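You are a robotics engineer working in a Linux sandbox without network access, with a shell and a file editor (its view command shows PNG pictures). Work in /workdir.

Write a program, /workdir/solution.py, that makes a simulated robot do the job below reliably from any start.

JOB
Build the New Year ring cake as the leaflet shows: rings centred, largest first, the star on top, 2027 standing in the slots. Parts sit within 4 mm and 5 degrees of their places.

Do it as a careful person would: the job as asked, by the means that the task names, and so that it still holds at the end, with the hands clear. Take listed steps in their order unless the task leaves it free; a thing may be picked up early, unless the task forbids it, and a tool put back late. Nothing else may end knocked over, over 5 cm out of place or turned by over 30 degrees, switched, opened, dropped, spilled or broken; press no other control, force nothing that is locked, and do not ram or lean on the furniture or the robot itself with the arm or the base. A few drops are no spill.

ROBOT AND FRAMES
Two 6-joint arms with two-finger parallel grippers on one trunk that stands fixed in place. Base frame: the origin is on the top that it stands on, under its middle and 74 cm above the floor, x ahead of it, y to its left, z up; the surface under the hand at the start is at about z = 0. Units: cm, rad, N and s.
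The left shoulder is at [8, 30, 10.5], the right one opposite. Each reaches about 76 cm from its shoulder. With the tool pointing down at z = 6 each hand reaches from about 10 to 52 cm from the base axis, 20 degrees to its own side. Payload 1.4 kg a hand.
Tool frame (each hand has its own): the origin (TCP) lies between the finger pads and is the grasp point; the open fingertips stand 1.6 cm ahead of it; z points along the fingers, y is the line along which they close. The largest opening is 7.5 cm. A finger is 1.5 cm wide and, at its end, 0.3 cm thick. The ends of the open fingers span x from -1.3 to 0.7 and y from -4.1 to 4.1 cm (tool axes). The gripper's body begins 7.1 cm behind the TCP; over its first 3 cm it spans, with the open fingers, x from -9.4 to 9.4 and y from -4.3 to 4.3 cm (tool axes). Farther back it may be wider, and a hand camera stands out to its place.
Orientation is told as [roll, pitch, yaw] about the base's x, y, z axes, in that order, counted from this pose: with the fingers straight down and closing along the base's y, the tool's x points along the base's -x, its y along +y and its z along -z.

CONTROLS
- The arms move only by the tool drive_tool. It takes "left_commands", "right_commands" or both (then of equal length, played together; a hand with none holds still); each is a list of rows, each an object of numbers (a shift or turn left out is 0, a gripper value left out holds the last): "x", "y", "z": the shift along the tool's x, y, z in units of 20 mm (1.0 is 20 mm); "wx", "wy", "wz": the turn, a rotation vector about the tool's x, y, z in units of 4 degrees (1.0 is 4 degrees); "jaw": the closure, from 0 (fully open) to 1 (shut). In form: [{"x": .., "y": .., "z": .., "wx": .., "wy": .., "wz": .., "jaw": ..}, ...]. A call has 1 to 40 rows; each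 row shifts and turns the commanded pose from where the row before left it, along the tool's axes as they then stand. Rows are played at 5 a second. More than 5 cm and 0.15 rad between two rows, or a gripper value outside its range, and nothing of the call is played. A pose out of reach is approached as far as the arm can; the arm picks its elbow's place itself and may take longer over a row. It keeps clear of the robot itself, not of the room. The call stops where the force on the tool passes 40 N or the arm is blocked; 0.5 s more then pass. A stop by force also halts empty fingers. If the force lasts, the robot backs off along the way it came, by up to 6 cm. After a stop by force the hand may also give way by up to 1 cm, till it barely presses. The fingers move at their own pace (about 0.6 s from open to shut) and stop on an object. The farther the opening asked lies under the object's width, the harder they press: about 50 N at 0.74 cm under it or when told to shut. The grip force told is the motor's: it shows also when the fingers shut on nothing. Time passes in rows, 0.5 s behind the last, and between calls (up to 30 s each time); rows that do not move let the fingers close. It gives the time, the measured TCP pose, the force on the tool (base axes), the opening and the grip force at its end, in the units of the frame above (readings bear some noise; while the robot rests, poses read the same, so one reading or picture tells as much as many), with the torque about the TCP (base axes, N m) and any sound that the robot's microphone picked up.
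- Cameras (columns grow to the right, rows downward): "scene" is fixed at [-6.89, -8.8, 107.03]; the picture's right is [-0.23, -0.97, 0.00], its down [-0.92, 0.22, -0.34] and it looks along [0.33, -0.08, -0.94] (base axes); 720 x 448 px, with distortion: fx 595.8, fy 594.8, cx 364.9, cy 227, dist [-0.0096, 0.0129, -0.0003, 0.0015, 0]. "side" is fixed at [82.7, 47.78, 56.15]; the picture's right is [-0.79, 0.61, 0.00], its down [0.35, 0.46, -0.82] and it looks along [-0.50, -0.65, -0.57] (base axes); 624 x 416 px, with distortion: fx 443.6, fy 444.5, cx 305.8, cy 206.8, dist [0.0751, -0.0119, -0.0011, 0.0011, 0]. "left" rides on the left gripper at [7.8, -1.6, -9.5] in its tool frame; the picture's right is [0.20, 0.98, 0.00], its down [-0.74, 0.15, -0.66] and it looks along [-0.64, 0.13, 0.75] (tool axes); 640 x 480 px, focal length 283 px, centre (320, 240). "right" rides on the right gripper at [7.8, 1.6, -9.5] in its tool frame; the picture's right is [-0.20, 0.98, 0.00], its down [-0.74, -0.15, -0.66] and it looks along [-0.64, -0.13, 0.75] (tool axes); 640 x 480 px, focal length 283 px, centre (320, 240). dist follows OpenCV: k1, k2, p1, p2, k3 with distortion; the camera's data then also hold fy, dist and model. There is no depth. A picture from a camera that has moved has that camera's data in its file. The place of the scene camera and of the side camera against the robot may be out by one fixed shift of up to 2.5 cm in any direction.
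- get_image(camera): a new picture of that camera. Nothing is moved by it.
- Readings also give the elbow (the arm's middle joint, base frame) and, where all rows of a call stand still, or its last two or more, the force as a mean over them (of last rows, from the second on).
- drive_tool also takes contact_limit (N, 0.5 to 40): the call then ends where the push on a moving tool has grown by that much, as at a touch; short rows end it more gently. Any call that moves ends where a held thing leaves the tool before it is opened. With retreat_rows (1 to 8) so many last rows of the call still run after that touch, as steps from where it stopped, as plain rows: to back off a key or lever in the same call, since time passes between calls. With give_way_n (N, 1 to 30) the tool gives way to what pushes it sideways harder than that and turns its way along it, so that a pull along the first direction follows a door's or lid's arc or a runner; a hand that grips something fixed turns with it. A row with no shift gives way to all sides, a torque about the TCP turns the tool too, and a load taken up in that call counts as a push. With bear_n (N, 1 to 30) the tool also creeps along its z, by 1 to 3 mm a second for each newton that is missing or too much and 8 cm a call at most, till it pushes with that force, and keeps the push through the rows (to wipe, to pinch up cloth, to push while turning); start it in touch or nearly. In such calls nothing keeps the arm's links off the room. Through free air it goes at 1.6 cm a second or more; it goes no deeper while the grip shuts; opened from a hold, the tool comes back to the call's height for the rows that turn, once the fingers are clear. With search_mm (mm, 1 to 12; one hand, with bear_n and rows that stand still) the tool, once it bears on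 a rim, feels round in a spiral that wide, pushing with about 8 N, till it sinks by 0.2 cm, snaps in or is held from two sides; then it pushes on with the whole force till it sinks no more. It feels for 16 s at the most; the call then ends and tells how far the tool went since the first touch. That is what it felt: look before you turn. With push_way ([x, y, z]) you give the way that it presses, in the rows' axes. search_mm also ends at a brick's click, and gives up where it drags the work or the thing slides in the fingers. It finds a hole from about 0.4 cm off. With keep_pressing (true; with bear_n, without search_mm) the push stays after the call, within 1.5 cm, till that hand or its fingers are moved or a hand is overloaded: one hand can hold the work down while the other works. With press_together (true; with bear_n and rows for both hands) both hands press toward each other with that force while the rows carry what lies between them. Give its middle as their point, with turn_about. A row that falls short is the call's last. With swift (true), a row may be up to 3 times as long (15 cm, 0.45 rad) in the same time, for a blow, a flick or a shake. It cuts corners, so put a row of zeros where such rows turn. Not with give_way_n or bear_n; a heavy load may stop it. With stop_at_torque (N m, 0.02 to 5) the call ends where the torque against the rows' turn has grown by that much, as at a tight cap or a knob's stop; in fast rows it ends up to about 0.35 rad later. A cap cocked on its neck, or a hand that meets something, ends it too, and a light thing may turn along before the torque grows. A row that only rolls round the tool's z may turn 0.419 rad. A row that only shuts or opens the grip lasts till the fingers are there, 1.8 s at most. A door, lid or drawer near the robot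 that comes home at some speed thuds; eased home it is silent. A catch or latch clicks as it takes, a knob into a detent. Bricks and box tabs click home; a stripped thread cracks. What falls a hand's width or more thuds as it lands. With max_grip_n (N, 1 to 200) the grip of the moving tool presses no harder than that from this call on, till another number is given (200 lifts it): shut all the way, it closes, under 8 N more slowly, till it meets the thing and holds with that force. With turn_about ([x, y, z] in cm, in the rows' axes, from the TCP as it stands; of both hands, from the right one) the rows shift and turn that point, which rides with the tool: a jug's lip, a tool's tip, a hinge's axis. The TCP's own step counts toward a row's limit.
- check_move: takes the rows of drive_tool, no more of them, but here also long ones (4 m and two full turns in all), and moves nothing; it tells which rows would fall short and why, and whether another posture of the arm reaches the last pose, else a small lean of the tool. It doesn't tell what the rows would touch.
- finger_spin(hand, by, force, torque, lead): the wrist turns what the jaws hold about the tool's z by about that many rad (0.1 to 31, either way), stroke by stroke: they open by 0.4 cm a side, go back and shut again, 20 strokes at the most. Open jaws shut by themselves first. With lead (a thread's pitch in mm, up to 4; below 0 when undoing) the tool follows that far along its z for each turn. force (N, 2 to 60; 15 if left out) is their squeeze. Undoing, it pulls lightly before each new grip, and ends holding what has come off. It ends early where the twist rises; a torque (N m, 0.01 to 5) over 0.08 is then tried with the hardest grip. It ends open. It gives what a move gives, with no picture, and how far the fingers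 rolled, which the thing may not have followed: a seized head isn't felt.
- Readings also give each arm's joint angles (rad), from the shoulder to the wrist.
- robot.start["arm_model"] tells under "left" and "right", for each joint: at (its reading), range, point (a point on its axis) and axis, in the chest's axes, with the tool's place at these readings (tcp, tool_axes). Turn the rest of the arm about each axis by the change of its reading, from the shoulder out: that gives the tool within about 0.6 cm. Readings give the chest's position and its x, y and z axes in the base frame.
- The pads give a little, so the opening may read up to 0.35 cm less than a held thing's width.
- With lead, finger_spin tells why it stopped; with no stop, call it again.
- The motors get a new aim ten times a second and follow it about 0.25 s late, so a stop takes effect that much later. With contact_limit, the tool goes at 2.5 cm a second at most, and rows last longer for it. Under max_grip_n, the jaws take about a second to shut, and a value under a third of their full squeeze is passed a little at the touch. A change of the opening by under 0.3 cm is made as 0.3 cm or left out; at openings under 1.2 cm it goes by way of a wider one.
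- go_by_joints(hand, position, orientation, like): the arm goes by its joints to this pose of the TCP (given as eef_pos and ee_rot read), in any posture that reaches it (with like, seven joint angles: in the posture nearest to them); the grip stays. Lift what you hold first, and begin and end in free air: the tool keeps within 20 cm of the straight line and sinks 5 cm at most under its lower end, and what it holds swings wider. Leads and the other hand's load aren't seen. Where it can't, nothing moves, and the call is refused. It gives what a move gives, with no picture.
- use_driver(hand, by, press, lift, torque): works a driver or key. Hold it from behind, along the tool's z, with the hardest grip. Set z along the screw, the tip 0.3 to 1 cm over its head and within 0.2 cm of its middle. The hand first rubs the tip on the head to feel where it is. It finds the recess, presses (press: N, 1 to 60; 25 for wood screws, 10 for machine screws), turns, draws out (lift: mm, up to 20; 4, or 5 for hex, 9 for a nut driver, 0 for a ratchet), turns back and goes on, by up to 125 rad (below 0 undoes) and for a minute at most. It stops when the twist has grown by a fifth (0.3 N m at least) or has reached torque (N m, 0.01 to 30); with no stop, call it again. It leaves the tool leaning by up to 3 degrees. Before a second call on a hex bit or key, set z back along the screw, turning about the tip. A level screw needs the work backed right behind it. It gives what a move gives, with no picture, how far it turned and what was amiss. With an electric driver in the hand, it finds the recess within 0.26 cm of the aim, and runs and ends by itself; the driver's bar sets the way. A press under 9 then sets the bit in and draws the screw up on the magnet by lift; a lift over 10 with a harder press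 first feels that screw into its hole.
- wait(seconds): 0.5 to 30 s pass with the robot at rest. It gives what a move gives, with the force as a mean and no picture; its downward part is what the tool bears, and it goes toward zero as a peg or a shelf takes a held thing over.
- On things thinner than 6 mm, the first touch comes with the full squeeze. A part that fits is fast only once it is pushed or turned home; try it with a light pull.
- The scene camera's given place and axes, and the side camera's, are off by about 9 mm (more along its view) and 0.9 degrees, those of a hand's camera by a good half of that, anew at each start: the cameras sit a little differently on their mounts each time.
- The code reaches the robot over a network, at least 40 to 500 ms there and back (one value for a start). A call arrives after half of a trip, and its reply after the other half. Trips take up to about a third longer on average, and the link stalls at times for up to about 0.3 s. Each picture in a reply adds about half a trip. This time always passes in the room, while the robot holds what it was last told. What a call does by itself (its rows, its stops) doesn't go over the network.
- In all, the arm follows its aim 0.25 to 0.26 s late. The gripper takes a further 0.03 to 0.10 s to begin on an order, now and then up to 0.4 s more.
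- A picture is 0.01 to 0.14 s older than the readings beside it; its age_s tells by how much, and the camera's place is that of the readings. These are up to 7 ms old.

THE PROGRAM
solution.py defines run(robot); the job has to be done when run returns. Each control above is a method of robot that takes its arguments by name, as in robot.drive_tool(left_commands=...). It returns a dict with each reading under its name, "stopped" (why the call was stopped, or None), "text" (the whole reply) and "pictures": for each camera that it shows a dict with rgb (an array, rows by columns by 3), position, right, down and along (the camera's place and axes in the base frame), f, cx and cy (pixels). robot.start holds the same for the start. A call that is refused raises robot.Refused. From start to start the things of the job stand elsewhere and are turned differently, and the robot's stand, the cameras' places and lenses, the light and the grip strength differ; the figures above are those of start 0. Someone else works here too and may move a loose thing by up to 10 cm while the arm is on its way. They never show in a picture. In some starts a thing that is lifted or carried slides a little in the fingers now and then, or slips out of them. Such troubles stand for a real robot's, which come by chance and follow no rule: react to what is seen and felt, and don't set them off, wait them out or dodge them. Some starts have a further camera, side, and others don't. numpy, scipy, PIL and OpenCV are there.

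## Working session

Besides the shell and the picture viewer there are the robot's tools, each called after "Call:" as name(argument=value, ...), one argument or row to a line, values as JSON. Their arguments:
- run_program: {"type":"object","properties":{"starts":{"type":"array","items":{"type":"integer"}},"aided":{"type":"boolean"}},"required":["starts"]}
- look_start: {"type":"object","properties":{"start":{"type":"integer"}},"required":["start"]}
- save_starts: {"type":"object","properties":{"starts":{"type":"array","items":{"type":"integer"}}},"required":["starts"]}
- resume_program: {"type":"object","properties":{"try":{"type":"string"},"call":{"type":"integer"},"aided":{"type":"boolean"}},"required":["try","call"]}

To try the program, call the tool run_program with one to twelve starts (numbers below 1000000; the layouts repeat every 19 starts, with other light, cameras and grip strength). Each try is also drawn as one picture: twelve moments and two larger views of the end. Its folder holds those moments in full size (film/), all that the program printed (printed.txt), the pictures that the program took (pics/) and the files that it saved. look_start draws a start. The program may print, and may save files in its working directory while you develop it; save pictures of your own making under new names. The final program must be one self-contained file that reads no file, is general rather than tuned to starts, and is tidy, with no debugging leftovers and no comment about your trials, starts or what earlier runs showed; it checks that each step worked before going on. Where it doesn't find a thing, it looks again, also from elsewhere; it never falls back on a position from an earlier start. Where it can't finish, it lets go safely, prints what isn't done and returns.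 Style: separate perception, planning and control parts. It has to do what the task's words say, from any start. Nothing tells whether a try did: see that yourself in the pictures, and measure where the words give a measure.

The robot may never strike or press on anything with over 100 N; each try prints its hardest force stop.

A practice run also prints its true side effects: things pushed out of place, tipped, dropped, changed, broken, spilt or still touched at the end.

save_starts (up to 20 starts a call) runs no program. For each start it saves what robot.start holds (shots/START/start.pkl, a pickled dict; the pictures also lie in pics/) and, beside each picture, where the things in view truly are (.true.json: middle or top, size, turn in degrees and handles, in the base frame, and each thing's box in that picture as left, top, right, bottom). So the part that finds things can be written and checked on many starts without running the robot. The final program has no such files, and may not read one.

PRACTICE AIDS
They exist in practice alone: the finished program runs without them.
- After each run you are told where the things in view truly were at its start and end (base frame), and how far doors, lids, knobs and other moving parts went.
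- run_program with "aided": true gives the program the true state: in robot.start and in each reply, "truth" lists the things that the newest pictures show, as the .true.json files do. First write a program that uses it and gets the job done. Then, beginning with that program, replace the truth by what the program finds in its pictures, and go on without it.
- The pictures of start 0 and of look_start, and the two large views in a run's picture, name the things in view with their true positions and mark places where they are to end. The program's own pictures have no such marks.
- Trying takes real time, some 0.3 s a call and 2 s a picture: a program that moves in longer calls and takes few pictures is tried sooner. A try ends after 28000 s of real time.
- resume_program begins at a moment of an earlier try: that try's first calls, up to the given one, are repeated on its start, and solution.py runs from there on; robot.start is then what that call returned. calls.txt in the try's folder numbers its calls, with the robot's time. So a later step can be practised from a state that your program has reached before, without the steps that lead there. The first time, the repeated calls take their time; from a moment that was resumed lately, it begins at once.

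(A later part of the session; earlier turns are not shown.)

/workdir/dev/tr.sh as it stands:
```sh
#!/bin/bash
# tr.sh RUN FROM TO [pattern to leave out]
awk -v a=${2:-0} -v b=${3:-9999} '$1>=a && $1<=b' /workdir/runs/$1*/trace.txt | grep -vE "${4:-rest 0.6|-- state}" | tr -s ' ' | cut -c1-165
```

```bash
cd /workdir; for s in 413 414; do echo "=== $s"; dev/tr.sh 057_start$s 90 760 | cut -c1-150 | head -150; done
```

```text
=== 413
 101 calibrated right 9 [ 0.34 -1.12] [-0.04 -0.13 1.17 1.19 1.04 -0.88]
 101 look_at [20.4 -7.6 0.4] 0
 122 look_at [20.4 -7.6 0.4] 1
 127 #20 recognise 2:43/10/26/29/53/17/29/9/0/30/11/47/25 2:0/0/38/34/45/37/50/48/9/46/7/29/0 0:57/40/18/5/52/0/6/0/0/0/18/34/50 2:0/0/38/34/45/37/50/
 127 found the star [20.87 -7.45 0.55] Y1 err [-0.22 0.2 0.1 ] T0/0
 127 look_at [ 33.56 -60.38 0.4 ] 0
 134 heading -104.4 -104.0 ring 0.87/188 ring 0.93/79 ring 0.91/118 ring 0.86/146 ring 0.84/16
 134 look_at [35.03 3.39 0.4 ] 0
 142 heading -89.5 -89.0 ring 0.94/97 ring 0.92/199 ring 0.92/137 ring 0.83/44 ring 0.94/137
 142 the 16.0 cm ring right cost 1.5 width 1.5 pitch -0.2 [24.63 7.29 0.4 ] -> [ 37.8 -27.96 1.2 ]
 146 #23 rest 1.5 0.94/232 step [-0.29 0.36 0.45] err [-0.39 0.21 0.45] T1/0 
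 148 #24 rest 0.4 0.91/214 step [0. 0.01 0.06] err [-0.38 0.22 0.51] T1/0 
 153 lowered to 0.18 [-1.4 -1.9 0.6]
 156 #25 held 0.88 1.44/3 [ 0.03 0. 0.08 -0.01 -0.01 -0.01 0.94] err [-0.5 0.59 0.64] T1/0 
 163 #26 held 0.89 1.38/2 [ 0.05 -0. -0.07 -0.03 -0.02 -0. 0.89] err [-0.26 0.39 1.28] T66/66 
 169 #27 held 0.93 1.38/2 [ 0.05 0.03 -0.07 -0.04 -0.03 -0.01 0.89] err [0.21 0.31 0.61] T65/67 OFF [-3.2 -2.86] z-2.7 T67 Y265
 169 seat [-0.11 -0.01 0.04] board 1.00/90
 176 #28 held 0.92 1.34/2 [ 0.03 0.02 -0.12 -0.03 0. -0. 0.89] err [ 0.44 0.65 -0.11] T1/2 OFF [-0.1 -0.06] z-0.1 T2 Y-68
 176 seat [-0.26 0.09 0.03] board 0.80/66
 182 #29 held 0.90 1.34/2 [ 0.05 0.03 -0.13 -0.02 0.01 -0. 0.91] err [ 0.21 0.59 -0.12] T0/0 OFF [-0.4 -0.06] z0.0 T0 Y-68
 182 seat [-0.25 0.09 0.03] board 0.80/72
 186 #30 held 0.89 1.34/2 [ 0.04 0.02 -0.18 -0.01 0.01 0. 0.91] err [ 0.28 0.59 -0.08] T0/1 OFF [-0.2 -0.06] z0.0 T1 Y-68
 186 seat [-0.26 0.09 0.13] board 0.78/68
 187 #31 held 0.91 1.34/2 [ 0.04 0.02 -0.25 -0.03 0. -0. 0.91] err [ 0.3 0.44 -0.08] T1/2 OFF [-0.1 0.14] z-0.1 T2 Y-69
 187 seat [-0.23 0.04 0.12] board 0.78/67
 187 tip 0.47 hover 0.10
 192 #32 rest 0.5 0.82/213 step [ 0.02 0.1 -0.18] err [-0.15 0.1 -0.06] T0/0 OFF [-0.1 0.14] z0.0 T0 Y-69
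 192 stacked 16.0 0.82/215 [-0.08 0.06] err [0.03 0.03 0. ] T0/0
 192 judged [-0.07 0.17 0. ] board 0.96/137
 192 the 14.8 cm ring right cost 3.1 width 1.5 pitch -0.3 [ 41.43 -67.09 0.4 ] -> [ 37.8 -27.96 2.6 ]
 197 #33 rest 1.5 0.94/191 step [-0.37 -0.38 0.3 ] err [-0.17 -0.3 0.3 ] T1/0 
 204 #34 rest 0.4 0.94/182 step [-0. 0.03 0.03] err [-0.17 -0.27 0.33] T1/0 
 212 lowered to 0.12 [ 5.4 -7.8 6.6]
 215 #35 held 0.89 1.41/3 [-0.11 -0.02 0.09 -0.01 -0. -0.03 0.91] err [-0.41 -0.58 0.34] T1/0 
 222 #36 held 0.92 1.34/2 [ 0.23 -0.05 -0.16 0. 0.04 0.01 0.88] err [-0.19 -0.33 1.13] T65/64 
 229 #37 held 0.80 1.34/3 [ 0.22 -0.04 -0.15 0.01 0.04 0.02 0.88] err [ 0.22 -0.43 0.72] T65/66 OFF [-4.2 4.14] z-2.2 T66 Y88
 229 seat [0. 0. 0.] board 1.00/17
 236 #38 held 0.75 1.31/2 [ 0.31 -0.02 -0.15 -0.03 -0. 0.03 0.88] err [ 0.44 -0.62 -0.18] T0/1 OFF [-1.5 1.54] z-0.1 T1 Y64
 236 seat [-0.18 -0.06 -0.01] board 1.00/59
 242 #39 held 0.79 1.34/2 [ 0.31 -0.02 -0.22 -0.03 -0. 0.02 0.87] err [ 0.52 -0.71 -0.07] T1/2 OFF [-0.1 -0.06] z-0.3 T2 Y63
 242 seat [-0.17 -0.06 0.02] board 1.00/55
 242 tip 0.34 hover 0.13
 247 #40 rest 0.5 0.84/193 step [ 0.14 0.05 -0.12] err [-0.04 -0.05 -0.1 ] T0/0 OFF [ 0. -0.06] z0.0 T0 Y63
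 247 stacked 14.8 0.80/183 [0.08 0.02] err [-0.01 -0.06 0. ] T0/0
 247 stacked 16.0 0.81/90 [-0.06 -0.05] err [0.01 0.02 0. ] T0/0
 247 judged [-0.01 -0.12 0. ] board 1.00/96
 247 the 13.6 cm ring right cost 1.5 width 1.5 pitch -0.2 [40.99 -4.09 0.4 ] -> [ 37.8 -27.96 4. ]
 251 #41 rest 1.5 0.94/205 step [-0.18 0.33 0.09] err [-0.22 0.28 0.09] T0/0 
 256 #42 rest 0.4 0.92/195 step [ 0.12 -0.16 0.03] err [-0.1 0.12 0.12] T0/0 
 259 lowered to 0.05 [-1.7 -1.1 -0.3]
 262 #43 held 0.90 1.47/2 [ 0.04 0. 0.08 -0. -0.01 0. 0.94] err [-0.09 0.45 0.17] T0/0 
 270 #44 held 0.90 1.38/2 [ 0.06 -0. -0.03 0. -0.02 0.01 0.9 ] err [-0.17 0.34 0.75] T65/65 
 274 #45 held 0.88 1.38/1 [ 0.05 0.01 -0.05 0. -0.02 0.01 0.9 ] err [0.15 0.23 0.32] T65/66 OFF [-3.8 -3.46] z0.1 T66 Y-51
 274 seat [-0.12 -0.04 -0.06] board 0.99/76
 282 #46 held 0.77 1.38/2 [-0.03 0.03 -0.19 -0.01 0.01 -0. 0.9 ] err [ 0.28 0.47 -0.22] T0/1 OFF [-1.2 -1.06] z0.0 T1 Y-46
 282 seat [-0.25 0.12 0.03] board 0.89/83
 287 #47 held 0.89 1.38/2 [-0.03 0.01 -0.24 -0.04 -0. 0. 0.9 ] err [ 0.33 0.43 -0.14] T2/2 OFF [-0.2 0.04] z-0.3 T2 Y-45
 287 seat [-0.18 -0.02 0.09] board 0.83/78
 291 #48 held 0.87 1.38/2 [-0.04 0.02 -0.27 -0.02 0. 0. 0.89] err [ 0.39 0.35 -0.09] T0/2 OFF [-0.2 0.04] z-0.2 T2 Y-45
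 291 seat [-0.2 -0.09 0.06] board 0.86/80
 295 #49 held 0.86 1.38/2 [-0.03 0.02 -0.26 -0.04 -0. -0. 0.9 ] err [ 0.32 0.43 -0.14] T1/2 OFF [-0.2 -0.06] z-0.3 T2 Y-45
 295 seat [-0.2 -0. 0.08] board 0.87/82
 299 #50 held 0.88 1.38/2 [-0.03 0.02 -0.27 -0.06 -0. 0. 0.89] err [ 0.36 0.52 -0.19] T3/4 OFF [ 0.2 -0.06] z-0.3 T4 Y-45
 299 seat [-0.19 0.01 0.02] board 0.85/80
 299 tip 0.68 hover 0.10
 304 #51 rest 0.5 0.85/201 step [ 0.04 0.17 -0.14] err [-0.15 0.16 -0.12] T0/0 OFF [0.3 0.04] z0.0 T0 Y-45
 304 stacked 13.6 0.86/204 [-0.09 0.05] err [0. 0.05 0. ] T0/0
 304 stacked 14.8 0.77/112 [-0.01 -0.14] err [0.08 0.03 0. ] T0/0
 304 judged [0.3 0.09 0. ] board 0.94/116
 304 the 13.6 cm ring right cost 1.3 width 0.0 pitch -0.2 [ 38.1 -27.87 4. ] -> [ 37.8 -27.96 4. ]
 304 PUSH OFF [0.3 0.04] z0.0 T0 Y-45
 308 stacked 13.6 0.80/186 [-0.01 -0.01] err [0.02 0.05 0. ] T0/0
 308 #52 judged [0.31 0.09 0. ] board 0.98/104 16.0[0. 0.14] 14.8[ 0. -0.26] 13.6[0.3 0.04]
 314 stacked 13.6 0.83/181 [-0. -0.01] err [0.02 0.06 0. ] T0/0
 314 #53 judged [0.32 0.09 0. ] board 0.98/111 16.0[0. 0.14] 14.8[ 0. -0.26] 13.6[0.3 0.04]
 319 lowered to -0.02 [-0.4 -0.6 1. ]
 325 pushed, left [-0.03 -0.01 0.09] to go 0.93 [8.8 1.7 0.6] 16.0[0. 0.14] 14.8[ 0. -0.26] 13.6[0. 0.04]
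 327 stacked 13.6 0.77/184 [0.16 0.25] err [ 0.02 -0.01 0. ] T0/0
 327 #54 judged [0.02 0.04 0. ] board 0.97/93 16.0[0. 0.14] 14.8[ 0. -0.26] 13.6[0. 0.04]
 331 stacked 13.6 0.77/184 [ 0. -0.02] err [0.04 0.01 0. ] T0/0
 331 #55 judged [0.04 0.06 0. ] board 0.98/105 16.0[0. 0.14] 14.8[ 0. -0.26] 13.6[0. 0.04]
 331 the 12.4 cm ring right cost 1.0 width 1.5 pitch -0.0 [ 31.33 -51.57 0.4 ] -> [ 37.8 -27.96 5.4 ]
 334 #56 rest 1.5 0.92/193 step [-0.07 -0.31 0.04] err [ 0.09 -0.22 0.04] T1/0 
 338 #57 rest 0.4 0.89/176 step [ 0. 0.19 -0. ] err [ 0.1 -0.03 0.04] T1/0 
 343 lowered to -0.06 [ 1.2 -1. 1.4]
 346 #58 held 0.91 1.44/3 [-0.09 0.02 -0.02 -0.01 0.03 0.02 0.92] err [ 0.49 -0.13 -0.06] T1/0 
 353 #59 held 0.87 1.38/2 [-0.1 0.01 -0.13 -0.02 0.03 0.01 0.9 ] err [ 0.44 -0.16 0.43] T61/61 
 358 #60 held 0.86 1.38/3 [-0.08 0.02 -0.06 -0.01 0.01 -0. 0.88] err [0.49 0.26 0.43] T59/60 OFF [-4.7 -1.16] z0.2 T60 Y15
 358 seat [-0.02 0.16 0.12] board 0.98/109
 365 #61 held 0.85 1.38/2 [-0.02 0. -0.1 -0.03 -0.02 -0.01 0.87] err [ 0.49 0.45 -0.13] T1/2 OFF [-1.3 -0.36] z0.0 T2 Y14
 365 seat [-0.24 0.22 0.01] board 0.99/118
 370 #62 held 0.85 1.38/3 [-0.01 0. -0.16 -0.03 -0.02 -0.02 0.86] err [0.62 0.33 0. ] T2/3 OFF [0. 0.04] z-0.2 T3 Y13
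 370 seat [-0.16 0.08 0.06] board 1.00/117
 370 tip 0.44 hover 0.19
 375 #63 rest 0.5 0.82/181 step [ 0.01 0.05 -0.23] err [-0.15 0.2 -0.17] T0/0 OFF [0.1 0.04] z0.0 T0 Y13
 375 stacked 12.4 0.80/175 [-0.06 0.05] err [0.05 0.08 0. ] T0/0
 375 stacked 13.6 0.71/97 [-0.04 0.05] err [0.03 0.05 0. ] T0/0
 375 judged [0.15 0.12 0. ] board 0.99/158
 375 the 11.2 cm ring right cost 0.8 width 1.5 pitch -0.0 [ 22.35 -64.46 0.4 ] -> [ 37.8 -27.96 6.8 ]
 380 #64 rest 1.5 0.90/188 step [-0.31 -0.66 0.33] err [-0.21 -0.54 0.33] T1/0 
 388 #65 rest 0.4 0.95/180 step [-0.04 0.17 0.12] err [-0.24 -0.37 0.45] T1/0 
 393 lowered to -0.03 [-0.8 1.2 2.2]
 396 #66 held 0.95 1.44/2 [ 0.06 -0.07 0.1 -0.03 0. -0.01 0.91] err [-0.23 -0.75 0.38] T2/0 
 403 #67 held 0.94 1.44/2 [ 0.07 -0.08 0.01 -0.03 0.01 -0. 0.91] err [-0.18 -0.5 0.75] T53/51 
 409 #68 held 0.78 1.44/2 [ 0.06 -0.07 0.04 -0.02 0.02 0. 0.91] err [ 0.36 -0.27 0.24] T51/51 OFF [-3. 1.84] z1.0 T51 Y61
 409 seat [ 0.04 -0.04 0.04] board 0.98/41
 415 #69 held 0.71 1.44/1 [ 0.05 -0.06 0.01 -0.05 0.02 0.01 0.91] err [ 0.39 -0.4 -0.25] T3/3 OFF [-0.9 0.74] z-0.1 T3 Y61
 415 seat [ 0. -0.15 -0.05] board 1.00/83
 421 #70 held 0.79 1.31/4 [ 0.07 -0.05 -0.16 -0.06 0.07 0.04 0.84] err [ 0.77 -0.44 -0.23] T4/5 OFF [-0.3 -0.16] z-0.7 T5 Y62
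 421 seat [ 0.08 -0.02 -0.04] board 1.00/86
 423 ** MOVED almond ring12.4 [38.4, -26.2, 6.1] -78.0 -> [38.7, -26.1, 6.1] -78.0 tilt 0
 425 #71 held 0.76 1.31/3 [ 0.06 -0.04 -0.14 -0.05 0.06 0.04 0.85] err [ 0.72 -0.36 -0.12] T4/5 OFF [-0.2 0.04] z-0.6 T5 Y60
 425 seat [0.07 0.04 0. ] board 1.00/82
 427 #72 held 0.81 1.31/3 [ 0.06 -0.03 -0.14 -0.04 0.07 0.04 0.85] err [ 0.7 -0.42 -0.14] T4/5 OFF [0. 0.04] z-0.4 T5 Y60
 427 seat [ 0.03 -0.04 0.02] board 1.00/79
 427 tip 0.41 hover 0.21
 431 #73 rest 0.5 0.74/151 step [ 0.15 -0.03 -0.26] err [ 0.02 0.07 -0.24] T0/0 OFF [ 0.2 -0.16] z0.0 T0 Y62
 431 stacked 11.2 0.73/148 [0.07 0.01] err [-0.01 0.04 0. ] T0/0
 431 stacked 12.4 0.68/68 [ 0.19 -0.53] err [ 0.02 -0.02 0. ] T0/0
 431 judged [ 0.19 -0.12 0. ] board 1.00/127
 431 look_at [ 37.8 -27.96 4. ] 0
 435 look_at [ 37.8 -27.96 6.8 ] 1
 441 look_at [ 37.8 -27.96 4. ] 2
 451 look_at [ 37.8 -27.96 6.8 ] 3
 456 inspected #77 16.0:0.20 14.8:0.26 13.6:0.03 12.4:0.77 11.2:0.23
 456 the 11.2 cm ring right cost 9.4 width 1.5 pitch -0.1 [ 38. -28.07 6.8 ] -> [ 29.3 -63.89 0.4 ]
 464 #78 rest 1.5 0.81/167 step [-0.15 0.15 -0.15] err [-0.15 0.2 -0.15] T0/0 
 464 stacked 11.2 0.78/161 [-0.07 -0.05] err [-0.01 0.08 0. ] T0/0
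 464 stacked 12.4 0.81/117 [ 0.03 -0. ] err [0.02 0.04 0. ] T0/0
 469 #79 rest 0.4 0.85/159 step [-0.03 -0.16 -0.13] err [-0.18 0.07 -0.1 ] T0/0 
 469 stacked 11.2 0.82/155 [-0.1 -0.06] err [-0.01 0.08 0. ] T0/0
 469 stacked 12.4 0.76/105 [ 0.01 -0.01] err [0.02 0.03 0. ] T0/0
 475 lowered to -0.06 [-2.7 -0.2 2. ]
 477 #80 held 0.86 1.44/2 [-0.13 -0.01 -0.04 0.01 -0. 0.03 0.94] err [ 0.02 0.26 -0.12] T0/0 
 484 #81 held 0.92 1.31/2 [-0.14 0. -0.13 -0.05 0.02 0.02 0.87] err [0.37 0.37 0.47] T54/54 
 491 #82 held 0.74 0.99/20 [-0.13 0. -0.98 -0.46 -0.05 0.12 0.87] err [ 0.78 -0.95 0.44] T75/70 OFF [ -8.6 -35.76] z-9.4 T70 Y-13
 501 !! Trouble: the right arm was stopped: stopped in row 18 (right hand): the held thing left the tool; the commanded pose is now the measured one
 501 look_at [ 37.8 -27.96 4. ] 0
 506 look_at [ 37.8 -27.96 5.4 ] 1
 511 inspected #84 16.0:0.18 14.8:0.27 13.6:0.03 12.4:0.70
 511 look_at [ 30. -64.38 0.4 ] 0
 519 look_at [ 30. -64.38 0.4 ] 1
 524 #86 recognise 11.2:0/0/35/-45 11.2:0/0/48/-35 11.2:0/0/19/-49 11.2:0/0/33/-48 11.2:0/0/46/-41
 524 look_at [ 30. -64.38 0.4 ] 2
 535 #87 recognise 11.2:0/45/-36/-64 11.2:0/46/-31/-59 11.2:0/43/-42/-62 11.2:0/46/-40/-46
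 542 look_at [ 30.4 -63.2 0.4] 0
 547 look_at [ 30.4 -63.2 0.4] 1
 553 #90 recognise 11.2:-36/-45/41/-34 11.2:-31/-66/48/-42 11.2:-27/-64/39/-41 11.2:-45/-76/25/-46 11.2:-40/-67/42/-53
 553 look_at [ 30.4 -63.2 0.4] 2
 564 #91 recognise 11.2:31/-43/-72/39 11.2:-61/43/-42/-55 11.2:15/-66/-63/-3 11.2:-61/44/-58/-60
=== 414
 101 calibrated right 9 [-3.91 -0.89] [ 0.74 -1.04 0.89 -3.28 1.06 -4.68]
 101 look_at [16.4 -8. 0.4] 0
 122 look_at [16.4 -8. 0.4] 1
 128 #20 recognise 2:17/22/43/43/22/50/31/29/7/26/0/18/37/41/38 2:33/12/37/46/21/55/39/51/54/-2/32/51/22/13/0 0:-8/0/-15/-22/20/-9/-17/-6/-21/-1/0/6/-
 128 found the star [17.07 -7.39 0.4 ] Y179 err [ 0.03 0.23 -0.05] T0/0
 128 look_at [ 20.09 -58.55 0.4 ] 0
 139 heading -91.1 -91.0 ring 0.87/194 ring 0.85/70 ring 0.88/190 ring 0.90/86 ring 0.95/18
 139 look_at [31.42 2.9 0.4 ] 0
 146 heading -91.4 -92.0 ring 0.89/95 ring 0.93/192 ring 0.91/163 ring 0.74/43 ring 0.93/118
 146 the 16.0 cm ring right cost 1.5 width 1.5 pitch -0.2 [21.27 7.03 0.4 ] -> [ 36.25 -27.01 1.2 ]
 150 #23 rest 1.5 0.93/228 step [-0.18 0.44 0.24] err [-0.1 0.12 0.24] T0/0 
 157 #24 rest 0.4 0.94/203 step [ 0.07 -0.05 -0.03] err [-0.02 0.07 0.21] T1/0 
 161 lowered to 0.07 [-2.7 -3.3 1.5]
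 164 #25 held 0.87 1.47/2 [ 0.06 -0.01 0.03 -0.02 -0. 0.01 0.96] err [-0.1 0.42 0.22] T0/0 
 171 #26 held 0.85 1.39/2 [ 0.12 -0.02 -0.08 -0.05 -0.01 0.01 0.91] err [-0.08 0.34 0.89] T68/67 
 177 #27 held 0.93 1.39/2 [ 0.12 0. -0.09 -0.06 -0.01 0.01 0.9 ] err [0.24 0.22 0.61] T65/66 OFF [-3.2 -3.1] z-2.4 T66 Y265
 177 seat [ 0.02 -0.11 0.03] board 1.00/55
 184 #28 held 0.91 1.32/2 [ 0. -0.01 -0.09 -0.02 0.01 0. 0.87] err [ 0.67 0.62 -0.32] T0/1 OFF [-0.1 -0.2] z0.1 T1 Y-69
 184 seat [-0.06 0.04 -0.04] board 0.83/60
 190 #29 held 0.90 1.32/3 [ 0.01 0. -0.11 -0.03 0. 0. 0.88] err [ 0.55 0.68 -0.22] T1/1 OFF [-0.1 0. ] z-0.1 T1 Y-68
 190 seat [-0.07 0.05 -0.05] board 0.87/65
 193 #30 held 0.91 1.32/3 [ 0.02 0.01 -0.12 -0.02 0.01 -0. 0.87] err [ 0.51 0.8 -0.26] T0/1 OFF [-0.2 0. ] z0.0 T1 Y-68
 193 seat [-0.08 0.07 -0.07] board 0.82/61
 196 #31 held 0.93 1.32/2 [ 0.01 -0.01 -0.17 -0.02 0.01 0. 0.87] err [ 0.58 0.69 -0.25] T1/1 OFF [0. 0.] z-0.1 T1 Y-68
 196 seat [-0.07 -0.03 -0.06] board 0.83/60
 196 tip 0.35 hover 0.18
 201 #32 rest 0.5 0.88/227 step [ 0.03 0.05 -0.13] err [-0.02 -0.03 -0.2 ] T0/0 OFF [0. 0.1] z0.0 T0 Y-68
 201 stacked 16.0 0.87/224 [-0.08 0.06] err [-0.01 -0.01 0. ] T0/0
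 201 judged [-0.01 0.09 0. ] board 0.97/114
 201 the 14.8 cm ring right cost 1.6 width 1.5 pitch 0.1 [ 29.32 -63.21 0.4 ] -> [ 36.25 -27.01 2.6 ]
 206 #33 rest 1.5 0.91/167 step [-0.29 -0.39 -0.09] err [-0.19 -0.3 -0.09] T0/0 
 211 #34 rest 0.4 0.93/164 step [0.03 0.05 0. ] err [-0.16 -0.25 -0.08] T1/0 
 218 lowered to -0.07 [ 4.6 -3.4 5.4]
 220 #35 held 0.96 1.49/3 [ 0.08 -0.03 -0.03 0. 0.01 0.01 0.96] err [-0.05 -0.42 -0.16] T0/0 
 228 #36 held 0.94 1.41/2 [-0.01 -0.02 -0.15 -0.04 0.05 0.01 0.91] err [ 0.13 -0.27 0.67] T66/67 
 233 #37 held 0.88 1.41/2 [-0.07 -0.01 -0.17 -0.06 0.09 0.01 0.89] err [0.44 0.04 0.64] T65/65 OFF [-5.7 -1.5] z-2.6 T65 Y24
 233 seat [0. 0. 0.] board 1.00/9
 240 #38 held 0.76 1.34/2 [-0.03 -0.03 -0.19 -0.01 0. 0.02 0.88] err [ 0.75 0.2 -0.28] T0/0 OFF [-1.7 -0.5] z0.1 T0 Y39
 240 seat [-0.03 -0.05 0.01] board 1.00/75
 246 #39 held 0.84 1.34/2 [-0.05 -0.01 -0.29 -0.02 0.01 0.04 0.88] err [ 0.79 0.18 -0.19] T1/1 OFF [-0.1 -0.2] z0.0 T1 Y40
 246 seat [ 0. -0.03 -0.01] board 1.00/70
 249 #40 held 0.86 1.34/2 [-0.04 -0.01 -0.39 0. 0. 0.04 0.88] err [ 0.78 0.23 -0.14] T0/1 OFF [-0.1 0. ] z0.0 T1 Y39
 249 seat [ 0. -0. 0.] board 1.00/71
 253 #41 held 0.85 1.34/2 [-0.05 -0.01 -0.41 -0.01 0.01 0.05 0.88] err [ 0.9 0.21 -0.1 ] T0/2 OFF [0. 0.] z-0.2 T2 Y39
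 253 seat [ 0.07 -0.03 0. ] board 1.00/67
 253 tip 0.52 hover 0.10
 258 #42 rest 0.5 0.79/169 step [-0.08 0.02 -0.21] err [ 0.03 0.03 -0.21] T1/0 OFF [0. 0.] z0.0 T0 Y39
 258 stacked 14.8 0.75/158 [0.06 0.03] err [0.03 0.06 0. ] T0/0
 258 stacked 16.0 0.86/89 [-0.05 -0.01] err [ 0.03 -0.03 0. ] T0/0
 258 judged [0.03 0.06 0. ] board 0.99/107
 258 the 13.6 cm ring right cost 1.5 width 1.5 pitch -0.2 [37.08 -4.81 0.4 ] -> [ 36.25 -27.01 4. ]
 263 #43 rest 1.5 0.95/210 step [ 0.02 0.29 -0.1 ] err [-0.12 0.17 -0.1 ] T0/0 
 270 #44 rest 0.4 0.91/190 step [ 0.04 -0.11 0. ] err [-0.08 0.07 -0.1 ] T0/0 
 274 lowered to -0.01 [-7.9 -6.3 -2.3]
 277 #45 held 0.89 1.41/4 [ 0.03 -0.01 0.05 -0.02 0. 0.01 0.9 ] err [ 0.01 0.53 -0.11] T0/0 
 284 #46 held 0.90 1.36/2 [ 0.01 -0.03 -0.08 0. -0. 0.01 0.89] err [0.01 0.31 0.5 ] T65/65 
 289 #47 held 0.84 1.36/2 [ 0.03 -0.01 -0.04 -0.01 -0.01 0. 0.9 ] err [0.24 0.24 0.47] T65/66 OFF [-3.9 -3.7] z-0.3 T66 Y-54
 289 seat [ 0.01 -0.07 0.03] board 1.00/48
 296 #48 held 0.72 1.36/2 [ 0.03 -0. -0.12 -0.04 -0. -0. 0.89] err [ 0.4 0.46 -0.21] T1/2 OFF [-1.1 -1.2] z-0.1 T2 Y-47
 296 seat [-0.07 0.04 -0.03] board 1.00/65
 302 #49 held 0.90 1.36/2 [ 0.03 -0.01 -0.17 -0.03 0. -0. 0.89] err [ 0.38 0.58 -0.27] T1/2 OFF [-0.2 0. ] z-0.1 T2 Y-46
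 302 seat [-0.07 0.1 -0.06] board 1.00/71
 306 #50 held 0.88 1.36/2 [ 0.02 -0.01 -0.22 -0.05 -0. -0. 0.89] err [ 0.43 0.44 -0.17] T3/3 OFF [0. 0.1] z-0.3 T3 Y-47
 306 seat [-0.05 -0.04 -0.03] board 0.93/64
 306 tip 0.52 hover 0.13
 310 #51 rest 0.5 0.91/209 step [ 0.05 0.08 -0.23] err [ 0.03 0.06 -0.26] T0/0 OFF [0. 0.1] z0.0 T0 Y-47
 310 stacked 13.6 0.89/205 [-0.09 0.05] err [0.04 0.05 0. ] T0/0
 310 stacked 14.8 0.86/124 [-0.01 0.01] err [0.02 0.05 0. ] T0/0
 310 judged [0.04 0.15 0. ] board 1.00/101
 310 the 12.4 cm ring right cost 1.1 width 1.5 pitch -0.1 [ 15.9 -50.58 0.4 ] -> [ 36.25 -27.01 5.4 ]
 315 #52 rest 1.5 0.93/194 step [-0.12 -0.26 -0.12] err [-0.11 -0.3 -0.12] T0/0 
 319 #53 rest 0.4 0.95/174 step [-0.03 0.14 0.06] err [-0.14 -0.16 -0.06] T0/0 
 324 lowered to -0.07 [-0.9 3.8 3.1]
 328 #54 held 0.94 1.41/2 [ 0.09 -0.05 0.05 -0.01 0. 0. 0.91] err [-0.12 -0.67 -0.25] T0/1 
 335 #55 held 0.86 1.41/2 [ 0.07 -0.03 0.06 -0.01 -0.03 0.01 0.91] err [-0.22 -0.34 0.41] T61/61 
 340 #56 held 0.85 1.41/2 [ 0.07 -0.03 0.06 -0.01 -0.03 0.01 0.9 ] err [ 0.19 -0.31 0.31] T59/60 OFF [-3.9 2.5] z0.6 T60 Y62
 340 seat [0. 0. 0.] board 1.00/17
 347 #57 held 0.70 1.41/2 [ 0.01 -0.02 -0.08 -0.05 -0. 0.01 0.9 ] err [ 0.42 -0.37 -0.24] T2/2 OFF [-1.2 0.7] z0.0 T2 Y61
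 347 seat [ 0.01 -0.06 -0.05] board 1.00/62
 353 #58 held 0.77 1.32/3 [-0. -0.01 -0.19 -0.06 -0. 0.02 0.86] err [ 0.74 -0.56 -0.21] T3/3 OFF [-0.1 0. ] z-0.3 T3 Y61
 353 seat [ 0.1 -0.18 -0.06] board 1.00/56
 354 #59 held 0.77 1.32/2 [-0. -0.01 -0.19 -0.05 0. 0.02 0.86] err [ 0.79 -0.57 -0.28] T2/3 OFF [0. 0.] z-0.3 T3 Y61
 354 seat [ 0.09 -0.17 -0.1 ] board 1.00/54
 354 tip 0.36 hover 0.16
 359 #60 rest 0.5 0.86/168 step [ 0.05 -0.02 -0.17] err [ 0.09 -0.24 -0.27] T0/0 OFF [0.1 0. ] z0.0 T0 Y61
 359 stacked 12.4 0.84/165 [0.07 0.03] err [-0.02 -0.08 0. ] T0/0
 359 stacked 13.6 0.58/57 [-0.05 0.03] err [-0.05 -0. 0. ] T0/0
 359 judged [ 0.08 -0.08 0. ] board 1.00/86
 359 the 11.2 cm ring right cost 1.5 width 1.5 pitch 0.1 [ 10.13 -65.19 0.4 ] -> [ 36.25 -27.01 6.8 ]
 365 #61 rest 1.5 0.89/183 step [-0.34 -0.3 0.15] err [-0.45 -0.29 0.15] T1/0 
 370 #62 rest 0.4 0.91/166 step [0.06 0.07 0.02] err [-0.4 -0.21 0.17] T1/0 
 376 lowered to -0.02 [ 2.7 -4.9 5.2]
 379 #63 held 0.93 1.47/3 [ 0.07 -0.05 0.02 -0. 0.02 -0.01 0.93] err [-0.22 -0.58 0.11] T1/0 
 386 #64 held 0.92 1.41/2 [ 0.03 -0.04 -0.1 -0.02 0.05 -0. 0.89] err [-0.2 -0.55 0.74] T51/51 
 393 #65 held 0.89 1.41/2 [ 0.03 -0.05 -0.11 -0.02 0.05 -0. 0.89] err [0.49 0.33 0.32] T51/51 OFF [-3.5 -1.7] z-0.9 T51 Y89
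 393 seat [0.09 0.07 0.11] board 1.00/35
 399 #66 held 0.78 1.41/2 [ 0.03 -0.05 -0.12 -0.03 0.04 0.01 0.89] err [ 0.44 0.24 -0.22] T2/3 OFF [-1.2 -0.6] z-0.1 T3 Y100
 399 seat [-0.01 -0.03 -0.04] board 1.00/105
 404 #67 held 0.85 1.41/2 [ 0.02 -0.04 -0.12 -0.02 -0. 0.01 0.88] err [ 0.49 0.22 -0.19] T1/1 OFF [-0.1 0. ] z0.0 T1 Y100
 404 seat [ 0.04 -0.04 -0.02] board 1.00/100
 408 #68 held 0.84 1.39/2 [ 0.03 -0.04 -0.17 -0.02 -0.01 0.01 0.89] err [ 0.54 0.24 -0.19] T1/1 OFF [-0.2 0. ] z0.0 T1 Y100
 408 seat [ 0.05 -0.07 -0.02] board 1.00/99
 412 #69 held 0.83 1.39/2 [ 0.03 -0.05 -0.24 -0.01 -0.01 0.02 0.89] err [ 0.53 0.06 -0.27] T0/0 OFF [-0.3 0. ] z0.0 T0 Y100
 412 seat [ 0.05 -0.16 -0.02] board 1.00/100
 415 #70 held 0.83 1.39/2 [ 0.02 -0.04 -0.3 0. -0.01 0.03 0.9 ] err [ 0.51 0.06 -0.19] T0/0 OFF [-0.1 -0.1] z0.0 T0 Y101
 415 seat [ 0.09 -0.19 -0.03] board 1.00/101
 415 tip 0.18 hover 0.10
 420 #71 rest 0.5 0.83/164 step [-0.05 0.17 -0.17] err [ 0.04 -0.03 -0.2 ] T0/0 OFF [-0.1 -0.1] z0.0 T0 Y101
 420 stacked 11.2 0.81/159 [0.05 0.01] err [0.01 0.01 0. ] T0/0
 420 stacked 12.4 0.68/78 [-0.08 0.19] err [-0.02 -0.05 0. ] T0/0
 420 judged [-0.09 -0.09 0. ] board 0.99/135
 420 the 10.0 cm ring right cost 5.5 width 1.5 pitch -0.5 [40.52 9.83 0.4 ] -> [ 36.25 -27.01 8.2 ]
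 425 #72 rest 1.5 0.93/185 step [-0.01 0.38 0.18] err [-0.05 0.17 0.18] T0/0 
 427 #73 rest 0.4 0.90/169 step [ 0.16 -0.08 -0.09] err [0.1 0.09 0.09] T0/0 
 434 lowered to 0.04 [7.6 8.6 5.2]
 436 #74 held 0.91 1.45/3 [-0.03 -0.03 -0.02 -0. 0.01 0.03 0.93] err [-0.18 0.3 0.04] T1/0 
 442 #75 held 0.93 1.36/2 [-0.03 -0.04 -0.13 0.02 0.05 0.04 0.9 ] err [-0.17 0.45 0.34] T36/35 
 448 #76 held 0.87 1.36/3 [ 0.4 0.01 -0.46 -0.26 0.01 0.06 0.87] err [-0.1 0.39 0.26] T53/53 OFF [-0.8 -1.4] z-2.5 T53 Y-60
 448 seat [ 0.01 0. -0.02] board 1.00/61
 451 ** MOVED almond ring11.2 [38.9, -26.1, 7.5] 11.0 -> [38.4, -27.0, 7.5] 11.0 tilt 0
 455 !! Trouble: the right arm was stopped: stopped in row 9 (right hand): the held thing left the tool; the commanded pose is now the measured one
 455 look_at [ 36.25 -27.01 4. ] 0
 457 look_at [ 36.25 -27.01 6.8 ] 1
 462 look_at [ 36.25 -27.01 4. ] 2
 468 look_at [ 36.25 -27.01 6.8 ] 3
 474 inspected #80 16.0:0.08 14.8:0.06 13.6:0.17 12.4:0.09 11.2:1.12 10.0:LOST
 474 look_at [ 36.09 -28.79 0.4 ] 0
 480 look_at [ 36.09 -28.79 0.4 ] 1
 487 #82 recognise 10.0:58/50/59/44 10.0:64/53/56/40 10.0:64/49/63/47 10.0:30/47/61/46
 487 found the 10.0 cm ring [ 35.28 -27.01 7.97] Y-90 err [ 0.03 0.02 -0.23] T0/0
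 487 look_at [ 36.25 -27.01 5.4 ] 0
 496 look_at [ 36.25 -27.01 6.8 ] 1
 503 inspected #84 16.0:0.06 14.8:0.03 13.6:0.15 12.4:0.11 11.2:1.13 10.0:0.98
 503 the 10.0 cm ring right cost 9.4 width 1.5 pitch -0.2 [ 35.28 -27.06 8.2 ] -> [ 18.75 -60.04 0.4 ]
 511 #85 rest 1.5 0.77/149 step [-0.02 -0.02 -0.29] err [ 0.01 -0.07 -0.29] T0/0 
 511 stacked 10.0 0.81/157 [0.09 0.08] err [ 0.04 -0.04 -0. ] T0/0
 511 stacked 11.2 0.62/63 [ 0.04 -0.02] err [0.04 0.07 0. ] T0/0
 516 #86 rest 0.4 0.84/149 step [ 0. -0.01 -0.2 ] err [ 0. -0.05 -0.27] T0/0 
 516 stacked 10.0 0.80/141 [0.13 0.1 ] err [ 0.05 -0.06 -0. ] T0/0
 516 stacked 11.2 0.69/62 [ 0.06 -0.04] err [0.04 0.09 0. ] T0/0
 520 lowered to -0.20 [2.4 1. 2.2]
 527 #87 held 0.81 1.39/2 [ 0.2 0.01 -0.22 0.02 -0.02 0.04 0.91] err [-0.04 0.39 -0.13] T1/1 
 531 ** MOVED almond ring11.2 [38.5, -27.0, 7.5] 12.0 -> [38.1, -26.9, 7.5] 11.0 tilt 0
 532 #88 held 0.32 0.99/5 [ 0.2 0.01 -0.22 0.02 -0.02 0.04 0.91] err [ 0.49 -0.94 1.1 ] T35/58 
 539 #89 held 0.78 0.99/5 [ 0.44 0.09 -0.76 -0.38 -0.39 0.04 0.88] err [ 0.58 -0.49 -0.17] T61/59 OFF [-18.2 -32.2] z-10.0 T59 Y230
 548 !! Trouble: the right arm was stopped: stopped in row 18 (right hand): the held thing left the tool; the commanded pose is now the measured one
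 548 look_at [ 36.25 -27.01 4. ] 0
 552 look_at [ 36.25 -27.01 6.8 ] 1
 556 look_at [ 36.25 -27.01 4. ] 2
 562 look_at [ 36.25 -27.01 6.8 ] 3
```

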